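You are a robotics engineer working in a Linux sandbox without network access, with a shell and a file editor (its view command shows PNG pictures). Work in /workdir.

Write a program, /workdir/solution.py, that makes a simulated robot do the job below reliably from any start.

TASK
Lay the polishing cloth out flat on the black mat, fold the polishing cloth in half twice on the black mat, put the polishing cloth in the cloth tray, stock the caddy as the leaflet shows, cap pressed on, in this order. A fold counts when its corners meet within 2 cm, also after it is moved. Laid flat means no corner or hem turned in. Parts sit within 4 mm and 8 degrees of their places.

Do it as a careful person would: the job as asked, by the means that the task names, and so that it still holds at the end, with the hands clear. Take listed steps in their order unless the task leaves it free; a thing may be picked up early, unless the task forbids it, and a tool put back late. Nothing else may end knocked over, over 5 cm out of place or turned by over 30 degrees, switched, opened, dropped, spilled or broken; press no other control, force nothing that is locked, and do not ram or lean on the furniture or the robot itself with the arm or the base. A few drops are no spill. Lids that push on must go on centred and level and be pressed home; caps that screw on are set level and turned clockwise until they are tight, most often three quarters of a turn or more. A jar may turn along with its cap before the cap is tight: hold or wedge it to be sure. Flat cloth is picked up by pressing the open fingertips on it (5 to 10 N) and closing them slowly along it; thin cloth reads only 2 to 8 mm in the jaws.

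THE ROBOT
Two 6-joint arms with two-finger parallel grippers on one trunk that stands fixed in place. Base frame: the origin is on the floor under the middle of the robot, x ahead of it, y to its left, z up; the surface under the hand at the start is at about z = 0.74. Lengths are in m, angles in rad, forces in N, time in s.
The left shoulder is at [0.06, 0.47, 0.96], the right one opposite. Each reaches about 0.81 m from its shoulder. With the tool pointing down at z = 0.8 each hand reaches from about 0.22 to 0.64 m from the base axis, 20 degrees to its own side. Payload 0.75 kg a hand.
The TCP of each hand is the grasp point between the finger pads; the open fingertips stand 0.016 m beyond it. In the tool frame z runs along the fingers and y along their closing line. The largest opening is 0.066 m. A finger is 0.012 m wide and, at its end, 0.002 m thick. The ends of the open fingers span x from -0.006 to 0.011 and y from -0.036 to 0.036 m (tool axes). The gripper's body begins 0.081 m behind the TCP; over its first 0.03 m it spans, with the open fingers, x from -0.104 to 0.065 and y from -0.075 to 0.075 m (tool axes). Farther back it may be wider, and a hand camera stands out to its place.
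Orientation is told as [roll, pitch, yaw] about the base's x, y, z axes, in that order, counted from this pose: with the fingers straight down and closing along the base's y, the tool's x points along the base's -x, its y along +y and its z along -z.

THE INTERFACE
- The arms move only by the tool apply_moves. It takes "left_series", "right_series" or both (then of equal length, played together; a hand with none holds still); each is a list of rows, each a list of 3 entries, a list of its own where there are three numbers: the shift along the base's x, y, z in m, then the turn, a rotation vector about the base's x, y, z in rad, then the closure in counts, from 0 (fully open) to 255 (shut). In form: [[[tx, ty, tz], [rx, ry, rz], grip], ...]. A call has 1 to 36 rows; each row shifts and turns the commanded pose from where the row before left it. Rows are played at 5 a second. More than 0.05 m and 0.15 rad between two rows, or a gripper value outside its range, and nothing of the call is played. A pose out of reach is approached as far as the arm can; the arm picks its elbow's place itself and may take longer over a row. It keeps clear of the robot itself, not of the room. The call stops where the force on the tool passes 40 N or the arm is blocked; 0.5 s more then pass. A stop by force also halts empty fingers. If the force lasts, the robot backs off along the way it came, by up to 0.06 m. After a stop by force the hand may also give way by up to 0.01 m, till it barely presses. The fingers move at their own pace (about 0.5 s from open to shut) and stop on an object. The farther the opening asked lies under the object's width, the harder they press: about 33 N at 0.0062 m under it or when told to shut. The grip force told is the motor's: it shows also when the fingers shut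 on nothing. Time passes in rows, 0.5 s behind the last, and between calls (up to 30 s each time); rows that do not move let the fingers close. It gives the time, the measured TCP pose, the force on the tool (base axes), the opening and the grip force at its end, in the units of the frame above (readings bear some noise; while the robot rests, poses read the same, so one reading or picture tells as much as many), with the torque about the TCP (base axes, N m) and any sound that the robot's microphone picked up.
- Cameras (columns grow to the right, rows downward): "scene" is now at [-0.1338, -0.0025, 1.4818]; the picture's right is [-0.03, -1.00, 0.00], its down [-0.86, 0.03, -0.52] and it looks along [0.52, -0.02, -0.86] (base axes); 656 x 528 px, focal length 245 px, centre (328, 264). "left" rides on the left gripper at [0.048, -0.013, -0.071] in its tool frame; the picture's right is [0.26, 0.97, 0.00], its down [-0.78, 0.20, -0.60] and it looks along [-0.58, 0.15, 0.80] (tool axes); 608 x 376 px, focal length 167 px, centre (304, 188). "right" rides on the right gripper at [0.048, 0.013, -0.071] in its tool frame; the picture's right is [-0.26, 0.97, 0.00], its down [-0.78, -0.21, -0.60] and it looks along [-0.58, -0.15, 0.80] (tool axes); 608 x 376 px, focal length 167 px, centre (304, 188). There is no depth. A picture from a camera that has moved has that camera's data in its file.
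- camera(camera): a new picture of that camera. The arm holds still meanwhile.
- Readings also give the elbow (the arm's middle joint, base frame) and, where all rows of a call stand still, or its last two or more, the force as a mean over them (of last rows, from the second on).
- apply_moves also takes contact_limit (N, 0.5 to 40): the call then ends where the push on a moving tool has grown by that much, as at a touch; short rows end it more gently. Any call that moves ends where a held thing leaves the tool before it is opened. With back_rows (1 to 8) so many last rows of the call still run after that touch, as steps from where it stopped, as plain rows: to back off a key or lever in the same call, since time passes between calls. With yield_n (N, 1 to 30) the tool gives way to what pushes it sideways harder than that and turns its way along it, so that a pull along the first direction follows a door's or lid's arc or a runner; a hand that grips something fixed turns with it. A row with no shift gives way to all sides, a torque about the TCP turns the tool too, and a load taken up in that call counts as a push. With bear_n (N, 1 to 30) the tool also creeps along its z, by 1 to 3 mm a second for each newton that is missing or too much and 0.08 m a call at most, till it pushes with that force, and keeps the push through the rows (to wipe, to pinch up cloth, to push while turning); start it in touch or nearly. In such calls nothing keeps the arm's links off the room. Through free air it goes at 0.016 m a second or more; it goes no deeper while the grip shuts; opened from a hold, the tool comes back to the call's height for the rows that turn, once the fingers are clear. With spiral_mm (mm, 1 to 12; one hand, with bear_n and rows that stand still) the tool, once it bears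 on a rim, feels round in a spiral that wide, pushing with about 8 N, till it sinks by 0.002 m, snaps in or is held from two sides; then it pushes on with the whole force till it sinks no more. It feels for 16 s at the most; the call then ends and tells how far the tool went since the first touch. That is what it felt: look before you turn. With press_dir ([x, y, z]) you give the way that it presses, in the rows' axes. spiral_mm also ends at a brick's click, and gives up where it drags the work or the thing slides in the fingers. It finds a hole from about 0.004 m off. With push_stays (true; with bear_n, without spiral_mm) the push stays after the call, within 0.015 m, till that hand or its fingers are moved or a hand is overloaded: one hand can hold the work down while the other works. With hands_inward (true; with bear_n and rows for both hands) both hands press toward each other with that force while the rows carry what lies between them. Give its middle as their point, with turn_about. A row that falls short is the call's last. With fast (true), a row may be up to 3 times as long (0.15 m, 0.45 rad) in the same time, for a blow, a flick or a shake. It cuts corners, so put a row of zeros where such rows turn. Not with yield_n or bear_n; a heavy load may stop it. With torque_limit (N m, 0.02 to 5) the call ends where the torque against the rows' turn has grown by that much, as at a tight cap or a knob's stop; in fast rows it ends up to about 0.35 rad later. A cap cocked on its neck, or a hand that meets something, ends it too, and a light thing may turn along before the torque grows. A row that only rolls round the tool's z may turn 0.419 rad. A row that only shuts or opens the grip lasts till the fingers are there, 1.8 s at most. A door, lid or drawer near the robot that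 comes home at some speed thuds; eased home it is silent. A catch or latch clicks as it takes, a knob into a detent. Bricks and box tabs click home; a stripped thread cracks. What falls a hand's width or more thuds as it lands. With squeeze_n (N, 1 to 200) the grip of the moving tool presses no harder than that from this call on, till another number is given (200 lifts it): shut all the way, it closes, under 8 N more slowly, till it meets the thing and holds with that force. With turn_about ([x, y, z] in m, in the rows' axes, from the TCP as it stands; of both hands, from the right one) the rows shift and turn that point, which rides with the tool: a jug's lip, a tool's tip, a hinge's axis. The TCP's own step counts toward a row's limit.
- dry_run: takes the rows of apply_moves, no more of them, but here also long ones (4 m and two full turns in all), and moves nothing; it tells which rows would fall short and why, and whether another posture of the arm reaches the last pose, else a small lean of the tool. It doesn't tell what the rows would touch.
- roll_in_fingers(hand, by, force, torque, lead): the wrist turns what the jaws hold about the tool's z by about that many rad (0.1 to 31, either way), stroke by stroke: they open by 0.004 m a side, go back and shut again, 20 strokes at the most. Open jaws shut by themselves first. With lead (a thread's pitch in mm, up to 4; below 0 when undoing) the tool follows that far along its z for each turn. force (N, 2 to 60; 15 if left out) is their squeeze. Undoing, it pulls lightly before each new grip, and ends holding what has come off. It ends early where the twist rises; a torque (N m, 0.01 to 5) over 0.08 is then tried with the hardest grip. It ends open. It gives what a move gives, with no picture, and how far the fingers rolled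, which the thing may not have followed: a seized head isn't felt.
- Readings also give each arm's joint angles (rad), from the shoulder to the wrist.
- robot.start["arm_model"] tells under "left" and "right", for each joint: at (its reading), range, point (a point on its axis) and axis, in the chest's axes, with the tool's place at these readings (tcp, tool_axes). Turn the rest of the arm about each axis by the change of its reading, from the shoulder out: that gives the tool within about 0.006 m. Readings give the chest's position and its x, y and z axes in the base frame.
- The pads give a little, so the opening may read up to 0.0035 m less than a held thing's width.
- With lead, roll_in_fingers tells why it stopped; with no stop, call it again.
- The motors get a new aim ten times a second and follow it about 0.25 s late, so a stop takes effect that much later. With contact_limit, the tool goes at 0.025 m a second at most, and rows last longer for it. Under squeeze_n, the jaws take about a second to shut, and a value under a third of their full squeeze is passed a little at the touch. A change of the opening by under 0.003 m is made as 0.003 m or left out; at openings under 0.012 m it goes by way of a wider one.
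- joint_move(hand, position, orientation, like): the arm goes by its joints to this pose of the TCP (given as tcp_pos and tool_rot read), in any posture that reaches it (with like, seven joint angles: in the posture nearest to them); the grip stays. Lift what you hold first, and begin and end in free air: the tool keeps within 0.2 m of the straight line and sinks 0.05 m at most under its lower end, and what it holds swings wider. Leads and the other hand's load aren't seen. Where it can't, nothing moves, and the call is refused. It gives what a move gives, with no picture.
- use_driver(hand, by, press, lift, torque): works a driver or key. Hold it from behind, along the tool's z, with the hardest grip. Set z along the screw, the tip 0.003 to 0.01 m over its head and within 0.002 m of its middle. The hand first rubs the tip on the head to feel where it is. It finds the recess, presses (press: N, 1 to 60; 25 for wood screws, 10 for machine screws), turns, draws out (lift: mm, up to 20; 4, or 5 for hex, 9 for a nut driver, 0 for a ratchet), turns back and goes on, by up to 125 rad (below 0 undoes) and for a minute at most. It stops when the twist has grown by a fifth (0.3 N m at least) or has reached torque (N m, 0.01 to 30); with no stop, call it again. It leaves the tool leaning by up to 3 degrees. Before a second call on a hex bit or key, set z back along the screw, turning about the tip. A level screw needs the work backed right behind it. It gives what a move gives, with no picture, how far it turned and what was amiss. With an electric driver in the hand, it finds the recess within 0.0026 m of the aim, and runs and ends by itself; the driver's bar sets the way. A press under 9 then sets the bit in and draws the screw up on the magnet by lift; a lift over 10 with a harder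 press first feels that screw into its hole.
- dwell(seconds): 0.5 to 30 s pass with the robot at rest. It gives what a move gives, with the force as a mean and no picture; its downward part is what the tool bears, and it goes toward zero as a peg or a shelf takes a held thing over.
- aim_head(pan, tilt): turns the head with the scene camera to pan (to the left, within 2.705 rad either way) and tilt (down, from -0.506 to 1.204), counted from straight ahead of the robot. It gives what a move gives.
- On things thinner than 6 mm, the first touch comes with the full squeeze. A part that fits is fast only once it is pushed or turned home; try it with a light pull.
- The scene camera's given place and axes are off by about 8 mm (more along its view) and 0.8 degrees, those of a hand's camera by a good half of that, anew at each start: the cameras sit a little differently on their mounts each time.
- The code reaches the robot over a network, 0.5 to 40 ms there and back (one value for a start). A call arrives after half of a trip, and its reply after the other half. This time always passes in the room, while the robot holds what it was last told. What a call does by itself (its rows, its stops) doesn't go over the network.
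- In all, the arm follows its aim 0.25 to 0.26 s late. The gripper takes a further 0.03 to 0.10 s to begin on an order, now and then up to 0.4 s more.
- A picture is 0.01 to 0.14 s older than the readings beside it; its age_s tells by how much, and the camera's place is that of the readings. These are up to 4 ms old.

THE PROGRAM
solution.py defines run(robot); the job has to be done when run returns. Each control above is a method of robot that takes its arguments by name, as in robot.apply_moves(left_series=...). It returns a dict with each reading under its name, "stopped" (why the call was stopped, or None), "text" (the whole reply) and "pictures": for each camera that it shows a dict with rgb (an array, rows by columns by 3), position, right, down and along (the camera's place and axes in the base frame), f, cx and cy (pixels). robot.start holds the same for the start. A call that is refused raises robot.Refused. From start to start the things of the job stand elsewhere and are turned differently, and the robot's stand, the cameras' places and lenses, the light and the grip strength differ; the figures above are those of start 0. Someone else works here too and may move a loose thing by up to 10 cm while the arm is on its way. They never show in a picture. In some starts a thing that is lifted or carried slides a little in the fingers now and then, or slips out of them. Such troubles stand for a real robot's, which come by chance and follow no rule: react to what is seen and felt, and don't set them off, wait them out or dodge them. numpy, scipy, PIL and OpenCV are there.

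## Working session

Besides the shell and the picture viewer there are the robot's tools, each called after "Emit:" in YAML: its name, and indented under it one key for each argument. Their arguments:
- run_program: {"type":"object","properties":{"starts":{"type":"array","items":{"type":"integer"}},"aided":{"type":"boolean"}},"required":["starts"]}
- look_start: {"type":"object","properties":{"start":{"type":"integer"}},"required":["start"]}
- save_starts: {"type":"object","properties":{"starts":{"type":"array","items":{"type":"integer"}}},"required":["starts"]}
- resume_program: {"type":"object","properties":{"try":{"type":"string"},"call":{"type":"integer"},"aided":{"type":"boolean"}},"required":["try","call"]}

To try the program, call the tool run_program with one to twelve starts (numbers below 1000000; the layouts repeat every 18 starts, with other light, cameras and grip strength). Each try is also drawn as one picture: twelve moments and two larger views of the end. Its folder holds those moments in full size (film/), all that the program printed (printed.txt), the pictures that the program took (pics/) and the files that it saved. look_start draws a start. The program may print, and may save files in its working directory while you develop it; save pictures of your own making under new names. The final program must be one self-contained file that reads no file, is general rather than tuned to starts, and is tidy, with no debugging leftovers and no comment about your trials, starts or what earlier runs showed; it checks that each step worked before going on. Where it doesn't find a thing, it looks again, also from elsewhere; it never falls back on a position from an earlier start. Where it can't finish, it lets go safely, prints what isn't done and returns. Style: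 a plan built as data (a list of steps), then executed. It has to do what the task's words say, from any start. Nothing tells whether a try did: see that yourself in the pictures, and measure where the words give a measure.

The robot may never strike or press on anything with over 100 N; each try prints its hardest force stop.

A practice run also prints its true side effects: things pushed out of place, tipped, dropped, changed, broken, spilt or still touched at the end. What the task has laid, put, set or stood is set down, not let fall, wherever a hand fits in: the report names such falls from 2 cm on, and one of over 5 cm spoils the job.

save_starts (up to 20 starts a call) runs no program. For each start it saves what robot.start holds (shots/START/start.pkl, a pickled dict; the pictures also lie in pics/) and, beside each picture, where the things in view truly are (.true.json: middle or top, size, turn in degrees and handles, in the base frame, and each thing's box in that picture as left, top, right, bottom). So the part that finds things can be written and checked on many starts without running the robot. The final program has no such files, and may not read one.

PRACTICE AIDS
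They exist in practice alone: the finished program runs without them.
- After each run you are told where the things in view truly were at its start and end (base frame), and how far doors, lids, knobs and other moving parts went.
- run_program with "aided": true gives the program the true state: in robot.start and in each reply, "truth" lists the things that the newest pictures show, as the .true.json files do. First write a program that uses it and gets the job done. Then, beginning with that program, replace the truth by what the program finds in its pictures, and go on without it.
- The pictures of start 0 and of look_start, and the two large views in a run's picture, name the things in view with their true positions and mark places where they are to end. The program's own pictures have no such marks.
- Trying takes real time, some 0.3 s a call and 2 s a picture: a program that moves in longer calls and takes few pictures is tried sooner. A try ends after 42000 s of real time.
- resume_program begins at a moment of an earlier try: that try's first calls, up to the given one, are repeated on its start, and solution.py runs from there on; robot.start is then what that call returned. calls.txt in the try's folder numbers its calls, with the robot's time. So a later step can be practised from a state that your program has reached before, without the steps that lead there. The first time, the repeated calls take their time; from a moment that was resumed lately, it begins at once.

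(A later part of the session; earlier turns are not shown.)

Emit:
run_program:
  starts: [611,612,614,629,609,610,613,615,616,622,623,625]
  aided: true

```text
start 611: the program ran to its end; ended at 291 s after 186 calls; force stops 0; side effects: none; picture: runs/164_start611/film.png
truly, at the start (base frame, m): polishing cloth middle [0.363, 0.294, 0.754], its own corners [[0.311, 0.366, 0.741], [0.277, 0.201, 0.745], [0.458, 0.208, 0.755], [0.456, 0.375, 0.741]], 37% lying open; black mat top [0.455, -0.05, 0.742], turned -90.0 degrees; cloth tray top [0.405, -0.427, 0.744], turned -105.0 degrees; cleaning caddy middle [0.559, 0.204, 0.757], turned 107.0 degrees; dropper bottle middle [0.753, -0.406, 0.78], turned -103.0 degrees; dust blower middle [0.599, -0.289, 0.797], turned 49.0 degrees; swab tube middle [0.665, -0.5, 0.78], turned 71.0 degrees; dropper cap middle [0.749, -0.347, 0.75], turned 21.0 degrees; cloth tray middle [0.405, -0.427, 0.752], turned -105.0 degrees
truly, at the end (base frame, m): polishing cloth middle [0.439, -0.027, 0.745], its own corners [[0.28, 0.045, 0.745], [0.581, 0.05, 0.743], [0.594, 0.037, 0.749], [0.293, 0.044, 0.745]], 53% lying open; black mat top [0.455, -0.05, 0.742], turned -90.0 degrees; cloth tray top [0.405, -0.427, 0.744], turned -105.0 degrees; cleaning caddy middle [0.559, 0.267, 0.756], turned 106.0 degrees; dropper bottle middle [0.753, -0.406, 0.78], turned -103.0 degrees; dust blower middle [0.599, -0.289, 0.797], turned 49.0 degrees; swab tube middle [0.665, -0.5, 0.78], turned 71.0 degrees; dropper cap middle [0.749, -0.347, 0.75], turned 21.0 degrees; cloth tray middle [0.405, -0.427, 0.752], turned -105.0 degrees
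Could not turn the halved cloth: the cloth's corners do not meet.
V2 | F-8,-7,-4,4 | N-16,2,-2,3 | F-1,-5,2,-1 | flat6 | hover 0.83 [0, 1, 0] | 138 131 | 119 135 | FAIL@184 | turn 13,18

start 612: the program ran to its end; ended at 447 s after 317 calls; force stops 0; side effects: none; picture: runs/164_start612/film.png
truly, at the start (base frame, m): polishing cloth middle [0.363, 0.294, 0.754], its own corners [[0.311, 0.366, 0.741], [0.277, 0.201, 0.745], [0.458, 0.208, 0.755], [0.456, 0.375, 0.741]], 37% lying open; black mat top [0.455, -0.05, 0.742], turned -90.0 degrees; cloth tray top [0.365, -0.395, 0.744], turned -90.0 degrees; cleaning caddy middle [0.516, 0.227, 0.757], turned -81.0 degrees; dropper bottle middle [0.533, -0.288, 0.78], turned 96.0 degrees; dust blower middle [0.644, -0.338, 0.797], turned 45.0 degrees; swab tube middle [0.545, -0.378, 0.78], turned -37.0 degrees; dropper cap middle [0.367, -0.574, 0.75], turned 5.0 degrees; cloth tray middle [0.365, -0.395, 0.752], turned -90.0 degrees
truly, at the end (base frame, m): polishing cloth middle [0.381, -0.392, 0.75], its own corners [[0.317, -0.306, 0.75], [0.325, -0.308, 0.745], [0.324, -0.31, 0.748], [0.324, -0.31, 0.749]], 26% lying open; black mat top [0.455, -0.05, 0.742], turned -90.0 degrees; cloth tray top [0.365, -0.395, 0.744], turned -90.0 degrees; cleaning caddy middle [0.6, 0.254, 0.756], turned -96.0 degrees; dropper bottle middle [0.533, -0.288, 0.78], turned 96.0 degrees; dust blower middle [0.644, -0.338, 0.797], turned 45.0 degrees; swab tube middle [0.545, -0.378, 0.78], turned -37.0 degrees; dropper cap middle [0.367, -0.574, 0.75], turned 5.0 degrees; cloth tray middle [0.365, -0.395, 0.752], turned -90.0 degrees
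Could not make room for folding: the caddy is not where it was.
V1 | F-10,-3,-9,3 | F-3,-4,-5,0 | F-8,-1,-3,3 | flat6 | hover 0.23 [23, 20, 0] | FAIL@118 | 136 130 | 132 133 | turn@170 3,3 | t-5/7 | dz-2.0 | s0.0 | flap 45 40 | f2@282 x -2 -2 7 y 3 4 0 W10 | dz-1.2 | w9.6 | tray@317 x -1 -1 -8 y -2 -2 2 W10 | []

start 614: the program ran to its end; ended at 461 s after 331 calls; force stops 0; side effects: none; picture: runs/164_start614/film.png
truly, at the start (base frame, m): polishing cloth middle [0.363, 0.294, 0.754], its own corners [[0.311, 0.366, 0.741], [0.277, 0.201, 0.745], [0.458, 0.208, 0.755], [0.456, 0.375, 0.741]], 37% lying open; black mat top [0.455, -0.05, 0.742], turned -90.0 degrees; cloth tray top [0.396, -0.436, 0.744], turned -90.0 degrees; cleaning caddy middle [0.557, 0.181, 0.757], turned -103.0 degrees; dropper bottle middle [0.67, -0.318, 0.78], turned 177.0 degrees; dust blower middle [0.609, -0.573, 0.797], turned 76.0 degrees; swab tube middle [0.404, -0.581, 0.78], turned -71.0 degrees; dropper cap middle [0.636, -0.372, 0.75], turned -178.0 degrees; cloth tray middle [0.396, -0.436, 0.752], turned -90.0 degrees
truly, at the end (base frame, m): polishing cloth middle [0.403, -0.432, 0.75], its own corners [[0.329, -0.365, 0.751], [0.329, -0.366, 0.745], [0.327, -0.362, 0.749], [0.326, -0.366, 0.75]], 26% lying open; black mat top [0.455, -0.05, 0.742], turned -90.0 degrees; cloth tray top [0.396, -0.436, 0.744], turned -90.0 degrees; cleaning caddy middle [0.559, 0.273, 0.756], turned -104.0 degrees; dropper bottle middle [0.67, -0.318, 0.78], turned 177.0 degrees; dust blower middle [0.609, -0.573, 0.797], turned 76.0 degrees; swab tube middle [0.404, -0.581, 0.78], turned -71.0 degrees; dropper cap middle [0.636, -0.372, 0.75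], turned -178.0 degrees; cloth tray middle [0.396, -0.436, 0.752], turned -90.0 degrees
V3 | F-9,3,-5,-6 | N-12,1,-4,-3 | F-1,-2,-6,-2 | flat6 | hover 0.82 [0, 1, 0] | 132 130 | 138 134 | turn@179 4,4 | t-6/8 | dz-1.8 | s0.2 | flap 42 34 | f2@294 x 5 1 4 y 2 3 -4 W8 | dz-1.5 | w8.9 | tray@331 x -2 -3 0 y 4 0 1 W6 | []

start 629: the program ran to its end; ended at 452 s after 329 calls; force stops 0; side effects: none; picture: runs/164_start629/film.png
truly, at the start (base frame, m): polishing cloth middle [0.363, 0.294, 0.754], its own corners [[0.311, 0.366, 0.741], [0.277, 0.201, 0.745], [0.458, 0.208, 0.755], [0.456, 0.375, 0.741]], 37% lying open; black mat top [0.455, -0.05, 0.742], turned -90.0 degrees; cloth tray top [0.405, -0.427, 0.744], turned -105.0 degrees; cleaning caddy middle [0.559, 0.204, 0.757], turned 107.0 degrees; dropper bottle middle [0.753, -0.406, 0.78], turned -103.0 degrees; dust blower middle [0.599, -0.289, 0.797], turned 49.0 degrees; swab tube middle [0.665, -0.5, 0.78], turned 71.0 degrees; dropper cap middle [0.749, -0.347, 0.75], turned 21.0 degrees; cloth tray middle [0.405, -0.427, 0.752], turned -105.0 degrees
truly, at the end (base frame, m): polishing cloth middle [0.403, -0.425, 0.75], its own corners [[0.349, -0.347, 0.751], [0.34, -0.343, 0.745], [0.34, -0.336, 0.749], [0.345, -0.345, 0.749]], 27% lying open; black mat top [0.455, -0.05, 0.742], turned -90.0 degrees; cloth tray top [0.405, -0.427, 0.744], turned -105.0 degrees; cleaning caddy middle [0.559, 0.271, 0.756], turned 106.0 degrees; dropper bottle middle [0.753, -0.406, 0.78], turned -103.0 degrees; dust blower middle [0.599, -0.289, 0.797], turned 49.0 degrees; swab tube middle [0.665, -0.5, 0.78], turned 71.0 degrees; dropper cap middle [0.749, -0.347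, 0.75], turned 21.0 degrees; cloth tray middle [0.405, -0.427, 0.752], turned -105.0 degrees
V0 | N-22,-2,-3,-2 | F-4,-6,-3,2 | F-6,2,-1,-2 | flat6 | hover 0.83 [0, 1, 0] | 134 130 | 135 121 | turn@180 6,5 | t-1/7 | dz-1.3 | s0.0 | flap 37 39 | f2@293 x 7 6 9 y 2 -3 -10 W14 | dz-1.1 | w8.1 | tray@329 x 0 5 9 y 7 -2 -4 W14 | []

start 609: the program ran to its end; ended at 441 s after 314 calls; force stops 0; side effects: none; picture: runs/164_start609/film.png
truly, at the start (base frame, m): polishing cloth middle [0.346, 0.282, 0.74], its own corners [[0.213, 0.46, 0.741], [0.192, 0.161, 0.704], [0.47, 0.111, 0.744], [0.513, 0.411, 0.741]], 100% lying open; black mat top [0.455, -0.05, 0.742], turned -90.0 degrees; cloth tray top [0.393, -0.436, 0.744], turned -88.0 degrees; cleaning caddy middle [0.597, 0.25, 0.756], turned 102.0 degrees; dropper bottle middle [0.652, -0.333, 0.78], turned -154.0 degrees; dust blower middle [0.711, -0.5, 0.797], turned -66.0 degrees; swab tube middle [0.629, -0.405, 0.78], turned 26.0 degrees; dropper cap middle [0.553, -0.335, 0.75], turned 77.0 degrees; cloth tray middle [0.393, -0.436, 0.752], turned -88.0 degrees
truly, at the end (base frame, m): polishing cloth middle [0.402, -0.439, 0.749], its own corners [[0.333, -0.371, 0.751], [0.337, -0.36, 0.745], [0.337, -0.357, 0.748], [0.338, -0.364, 0.749]], 27% lying open; black mat top [0.455, -0.05, 0.742], turned -90.0 degrees; cloth tray top [0.393, -0.436, 0.744], turned -88.0 degrees; cleaning caddy middle [0.597, 0.25, 0.756], turned 102.0 degrees; dropper bottle middle [0.652, -0.333, 0.78], turned -154.0 degrees; dust blower middle [0.711, -0.5, 0.797], turned -66.0 degrees; swab tube middle [0.629, -0.405, 0.78], turned 26.0 degrees; dropper cap middle [0.553, -0.335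, 0.75], turned 77.0 degrees; cloth tray middle [0.393, -0.436, 0.752], turned -88.0 degrees
V0 | F2,-2,-4,3 | F-2,-9,0,3 | F0,-5,-1,2 | flat6 | 133 120 | 133 132 | turn@160 4,4 | t-6/7 | dz-0.5 | s0.0 | flap 34 33 | f2@278 x 5 -2 -7 y 0 2 1 W13 | dz-1.5 | w9.1 | tray@314 x 0 1 -4 y 3 -4 -11 W15 | []

start 610: the program ran to its end; ended at 397 s after 296 calls; force stops 0; side effects: none; picture: runs/164_start610/film.png
truly, at the start (base frame, m): polishing cloth middle [0.349, 0.298, 0.741], its own corners [[0.213, 0.473, 0.741], [0.188, 0.173, 0.714], [0.477, 0.131, 0.744], [0.514, 0.428, 0.741]], 100% lying open; black mat top [0.455, -0.05, 0.742], turned -90.0 degrees; cloth tray top [0.378, -0.414, 0.744], turned -90.0 degrees; cleaning caddy middle [0.566, 0.367, 0.756], turned -122.0 degrees; dropper bottle middle [0.564, -0.343, 0.78], turned -120.0 degrees; dust blower middle [0.555, -0.435, 0.797], turned -102.0 degrees; swab tube middle [0.662, -0.397, 0.78], turned -64.0 degrees; dropper cap middle [0.672, -0.5, 0.75], turned 95.0 degrees; cloth tray middle [0.378, -0.414, 0.752], turned -90.0 degrees
truly, at the end (base frame, m): polishing cloth middle [0.388, -0.411, 0.749], its own corners [[0.323, -0.337, 0.752], [0.32, -0.332, 0.745], [0.319, -0.328, 0.747], [0.324, -0.337, 0.749]], 27% lying open; black mat top [0.455, -0.05, 0.742], turned -90.0 degrees; cloth tray top [0.378, -0.414, 0.744], turned -90.0 degrees; cleaning caddy middle [0.566, 0.367, 0.756], turned -122.0 degrees; dropper bottle middle [0.564, -0.343, 0.78], turned -120.0 degrees; dust blower middle [0.555, -0.435, 0.797], turned -102.0 degrees; swab tube middle [0.662, -0.397, 0.78], turned -64.0 degrees; dropper cap middle [0.672, -0.5, 0.75], turned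 95.0 degrees; cloth tray middle [0.378, -0.414, 0.752], turned -90.0 degrees
V0 | F2,-1,-1,4 | flat4 | 137 121 | 134 134 | turn@139 6,4 | t-1/6 | dz-0.5 | s0.1 | flap 45 35 | f2@258 x 3 -3 3 y 3 -1 -5 W10 | dz-1.3 | w8.8 | tray@296 x -1 4 3 y 4 -5 -5 W11 | []

start 613: the program ran to its end; ended at 405 s after 285 calls; force stops 0; side effects: none; picture: runs/164_start613/film.png
truly, at the start (base frame, m): polishing cloth middle [0.363, 0.262, 0.742], its own corners [[0.219, 0.43, 0.741], [0.197, 0.129, 0.738], [0.5, 0.102, 0.744], [0.522, 0.401, 0.741]], 100% lying open; black mat top [0.455, -0.05, 0.742], turned -90.0 degrees; cloth tray top [0.397, -0.404, 0.744], turned -90.0 degrees; cleaning caddy middle [0.551, 0.267, 0.756], turned -114.0 degrees; dropper bottle middle [0.555, -0.472, 0.78], turned 18.0 degrees; dust blower middle [0.697, -0.512, 0.797], turned 58.0 degrees; swab tube middle [0.541, -0.601, 0.78], turned 134.0 degrees; dropper cap middle [0.569, -0.357, 0.75], turned -67.0 degrees; cloth tray middle [0.397, -0.404, 0.752], turned -90.0 degrees
truly, at the end (base frame, m): polishing cloth middle [0.405, -0.408, 0.748], its own corners [[0.339, -0.325, 0.75], [0.341, -0.333, 0.745], [0.342, -0.33, 0.747], [0.342, -0.328, 0.748]], 26% lying open; black mat top [0.455, -0.05, 0.742], turned -90.0 degrees; cloth tray top [0.397, -0.404, 0.744], turned -90.0 degrees; cleaning caddy middle [0.551, 0.267, 0.756], turned -114.0 degrees; dropper bottle middle [0.555, -0.472, 0.78], turned 18.0 degrees; dust blower middle [0.697, -0.512, 0.797], turned 58.0 degrees; swab tube middle [0.541, -0.601, 0.78], turned 134.0 degrees; dropper cap middle [0.569, -0.357, 0.75], turned -67.0 degrees; cloth tray middle [0.397, -0.404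, 0.752], turned -90.0 degrees
V1 | F0,-2,0,4 | F-5,0,-6,7 | flat5 | 137 132 | 128 131 | turn@134 5,5 | t-2/8 | dz-1.3 | s0.0 | flap 41 41 | f2@246 x 5 3 12 y 2 1 -3 W13 | dz-1.2 | w3.6 | tray@285 x 1 1 -2 y 3 5 8 W10 | []

start 615: the program ran to its end; ended at 422 s after 309 calls; force stops 0; side effects: none; picture: runs/164_start615/film.png
truly, at the start (base frame, m): polishing cloth middle [0.396, 0.272, 0.743], its own corners [[0.224, 0.409, 0.741], [0.261, 0.109, 0.743], [0.56, 0.15, 0.751], [0.527, 0.436, 0.741]], 100% lying open; black mat top [0.455, -0.05, 0.742], turned -90.0 degrees; cloth tray top [0.388, -0.415, 0.744], turned -90.0 degrees; cleaning caddy middle [0.555, 0.283, 0.756], turned -100.0 degrees; dropper bottle middle [0.709, -0.347, 0.78], turned -117.0 degrees; dust blower middle [0.411, -0.589, 0.797], turned 131.0 degrees; swab tube middle [0.656, -0.523, 0.78], turned -160.0 degrees; dropper cap middle [0.55, -0.29, 0.75], turned 29.0 degrees; cloth tray middle [0.388, -0.415, 0.752], turned -90.0 degrees
truly, at the end (base frame, m): polishing cloth middle [0.394, -0.408, 0.749], its own corners [[0.323, -0.337, 0.751], [0.326, -0.333, 0.745], [0.324, -0.33, 0.747], [0.329, -0.335, 0.749]], 27% lying open; black mat top [0.455, -0.05, 0.742], turned -90.0 degrees; cloth tray top [0.388, -0.415, 0.744], turned -90.0 degrees; cleaning caddy middle [0.555, 0.283, 0.756], turned -100.0 degrees; dropper bottle middle [0.709, -0.347, 0.78], turned -117.0 degrees; dust blower middle [0.411, -0.589, 0.797], turned 131.0 degrees; swab tube middle [0.656, -0.523, 0.78], turned -160.0 degrees; dropper cap middle [0.55, -0.29, 0.75], turned 29.0 degrees; cloth tray middle [0.388, -0.415, 0.752], turned -90.0 degrees
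V3 | F0,5,-7,6 | F0,3,-7,4 | F0,3,-5,5 | flat6 | 139 130 | 134 135 | turn@151 5,4 | t-2/6 | dz-2.1 | s0.0 | flap 54 42 | f2@273 x 2 -3 3 y 2 -3 -1 W7 | dz-1.6 | w10.1 | tray@309 x -2 3 -3 y 3 -2 -4 W8 | []

start 616: the program ran to its end; ended at 480 s after 344 calls; force stops 0; side effects: none; picture: runs/164_start616/film.png
truly, at the start (base frame, m): polishing cloth middle [0.359, 0.364, 0.74], its own corners [[0.184, 0.476, 0.708], [0.245, 0.184, 0.741], [0.538, 0.256, 0.742], [0.463, 0.548, 0.741]], 100% lying open; black mat top [0.455, -0.05, 0.742], turned -90.0 degrees; cloth tray top [0.405, -0.406, 0.744], turned -100.0 degrees; cleaning caddy middle [0.551, 0.295, 0.756], turned 95.0 degrees; dropper bottle middle [0.582, -0.495, 0.78], turned 120.0 degrees; dust blower middle [0.616, -0.421, 0.797], turned -32.0 degrees; swab tube middle [0.551, -0.568, 0.78], turned 48.0 degrees; dropper cap middle [0.608, -0.346, 0.75], turned 62.0 degrees; cloth tray middle [0.405, -0.406, 0.752], turned -100.0 degrees
truly, at the end (base frame, m): polishing cloth middle [0.406, -0.409, 0.749], its own corners [[0.35, -0.328, 0.751], [0.347, -0.326, 0.745], [0.346, -0.321, 0.748], [0.35, -0.328, 0.749]], 27% lying open; black mat top [0.455, -0.05, 0.742], turned -90.0 degrees; cloth tray top [0.405, -0.406, 0.744], turned -100.0 degrees; cleaning caddy middle [0.593, 0.299, 0.756], turned 95.0 degrees; dropper bottle middle [0.582, -0.495, 0.78], turned 120.0 degrees; dust blower middle [0.616, -0.421, 0.797], turned -32.0 degrees; swab tube middle [0.551, -0.568, 0.78], turned 48.0 degrees; dropper cap middle [0.608, -0.346, 0.75], turned 62.0 degrees; cloth tray middle [0.405, -0.406, 0.752], turned -100.0 degrees
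V3 | hover 0.78 [0, 0, 0] | F1,-4,-1,3 | F-5,-2,1,3 | F-5,0,-4,6 | flat6 | 135 132 | 135 134 | turn@187 4,5 | t1/8 | dz-2.1 | s0.0 | flap 42 35 | f2@309 x 5 1 9 y 2 0 -5 W11 | dz-2.2 | w8.1 | tray@344 x -1 3 3 y 5 -2 -2 W9 | []

start 622: the program ran to its end; ended at 452 s after 318 calls; force stops 0; side effects: none; picture: runs/164_start622/film.png
truly, at the start (base frame, m): polishing cloth middle [0.418, 0.292, 0.743], its own corners [[0.298, 0.476, 0.741], [0.238, 0.181, 0.741], [0.534, 0.117, 0.744], [0.588, 0.389, 0.744]], 100% lying open; black mat top [0.455, -0.05, 0.742], turned -90.0 degrees; cloth tray top [0.408, -0.408, 0.744], turned -95.0 degrees; cleaning caddy middle [0.598, 0.298, 0.756], turned 126.0 degrees; dropper bottle middle [0.617, -0.411, 0.78], turned 164.0 degrees; dust blower middle [0.481, -0.591, 0.797], turned -20.0 degrees; swab tube middle [0.666, -0.576, 0.78], turned 98.0 degrees; dropper cap middle [0.685, -0.323, 0.75], turned 83.0 degrees; cloth tray middle [0.408, -0.408, 0.752], turned -95.0 degrees
truly, at the end (base frame, m): polishing cloth middle [0.417, -0.409, 0.749], its own corners [[0.352, -0.332, 0.749], [0.35, -0.334, 0.745], [0.352, -0.332, 0.747], [0.355, -0.325, 0.749]], 26% lying open; black mat top [0.455, -0.05, 0.742], turned -90.0 degrees; cloth tray top [0.408, -0.408, 0.744], turned -95.0 degrees; cleaning caddy middle [0.598, 0.298, 0.756], turned 126.0 degrees; dropper bottle middle [0.617, -0.411, 0.78], turned 164.0 degrees; dust blower middle [0.481, -0.591, 0.797], turned -20.0 degrees; swab tube middle [0.666, -0.576, 0.78], turned 98.0 degrees; dropper cap middle [0.685, -0.323, 0.75], turned 83.0 degrees; cloth tray middle [0.408, -0.408, 0.752], turned -95.0 degrees
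V2 | F-4,-6,-3,6 | F1,-1,-8,1 | N0,-3,-5,-7 | F-5,2,-3,1 | flat7 | 135 134 | 135 134 | turn@170 7,5 | t-4/8 | dz-2.2 | s0.2 | flap 39 42 | f2@283 x 5 12 11 y -1 -3 -11 W16 | dz-1.2 | w4.8 | tray@318 x 2 5 2 y 2 9 2 W11 | []

start 623: the program ran to its end; ended at 409 s after 295 calls; force stops 0; side effects: none; picture: runs/164_start623/film.png
truly, at the start (base frame, m): polishing cloth middle [0.35, 0.292, 0.74], its own corners [[0.216, 0.469, 0.741], [0.188, 0.169, 0.713], [0.475, 0.123, 0.742], [0.516, 0.422, 0.741]], 100% lying open; black mat top [0.455, -0.1, 0.742], turned -90.0 degrees; cloth tray top [0.373, -0.461, 0.744], turned -88.0 degrees; cleaning caddy middle [0.615, 0.242, 0.756], turned -178.0 degrees; dropper bottle middle [0.527, -0.577, 0.78], turned 100.0 degrees; dust blower middle [0.695, -0.478, 0.797], turned -38.0 degrees; swab tube middle [0.597, -0.456, 0.78], turned -54.0 degrees; dropper cap middle [0.632, -0.402, 0.75], turned -170.0 degrees; cloth tray middle [0.373, -0.461, 0.752], turned -88.0 degrees
truly, at the end (base frame, m): polishing cloth middle [0.386, -0.458, 0.749], its own corners [[0.313, -0.384, 0.749], [0.319, -0.385, 0.745], [0.319, -0.384, 0.747], [0.317, -0.379, 0.749]], 27% lying open; black mat top [0.455, -0.1, 0.742], turned -90.0 degrees; cloth tray top [0.373, -0.461, 0.744], turned -88.0 degrees; cleaning caddy middle [0.615, 0.242, 0.756], turned -178.0 degrees; dropper bottle middle [0.527, -0.577, 0.78], turned 100.0 degrees; dust blower middle [0.695, -0.478, 0.797], turned -38.0 degrees; swab tube middle [0.597, -0.456, 0.78], turned -54.0 degrees; dropper cap middle [0.632, -0.402, 0.75], turned -170.0 degrees; cloth tray middle [0.373, -0.461, 0.752], turned -88.0 degrees
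V2 | F0,4,-5,4 | flat4 | 136 133 | 133 134 | turn@139 3,3 | t-3/4 | dz-0.9 | s0.2 | flap 39 34 | f2@258 x 3 7 10 y 2 5 -1 W11 | dz-1.6 | w4.0 | tray@295 x 0 -2 -6 y 1 6 1 W7 | []

start 625: the program ran to its end; ended at 438 s after 323 calls; force stops 0; side effects: none; picture: runs/164_start625/film.png
truly, at the start (base frame, m): polishing cloth middle [0.355, 0.367, 0.74], its own corners [[0.24, 0.557, 0.741], [0.191, 0.264, 0.702], [0.462, 0.185, 0.742], [0.533, 0.479, 0.741]], 100% lying open; black mat top [0.455, -0.05, 0.742], turned -90.0 degrees; cloth tray top [0.408, -0.308, 0.745], turned 87.0 degrees; cleaning caddy middle [0.537, 0.284, 0.756], turned -101.0 degrees; dropper bottle middle [0.512, -0.464, 0.78], turned 158.0 degrees; dust blower middle [0.656, -0.552, 0.797], turned 6.0 degrees; swab tube middle [0.441, -0.505, 0.78], turned -87.0 degrees; dropper cap middle [0.684, -0.435, 0.75], turned 91.0 degrees; cloth tray middle [0.408, -0.308, 0.753], turned 87.0 degrees
truly, at the end (base frame, m): polishing cloth middle [0.418, -0.313, 0.75], its own corners [[0.353, -0.228, 0.75], [0.365, -0.232, 0.747], [0.366, -0.23, 0.749], [0.358, -0.228, 0.75]], 27% lying open; black mat top [0.455, -0.05, 0.742], turned -90.0 degrees; cloth tray top [0.408, -0.308, 0.745], turned 87.0 degrees; cleaning caddy middle [0.579, 0.275, 0.756], turned -101.0 degrees; dropper bottle middle [0.512, -0.464, 0.78], turned 158.0 degrees; dust blower middle [0.656, -0.552, 0.797], turned 6.0 degrees; swab tube middle [0.441, -0.505, 0.78], turned -87.0 degrees; dropper cap middle [0.684, -0.435, 0.75], turned 91.0 degrees; cloth tray middle [0.408, -0.308, 0.753], turned 87.0 degrees
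V1 | hover 0.84 [1, 0, 0] | F1,-3,0,0 | F0,-1,0,4 | flat5 | 137 132 | 136 131 | turn@173 7,5 | t-1/8 | dz-2.9 | s0.0 | flap 41 35 | f2@288 x 6 1 6 y 0 9 7 W10 | dz-1.6 | w3.5 | tray@323 x 1 -7 -12 y 2 4 4 W13 | []
```

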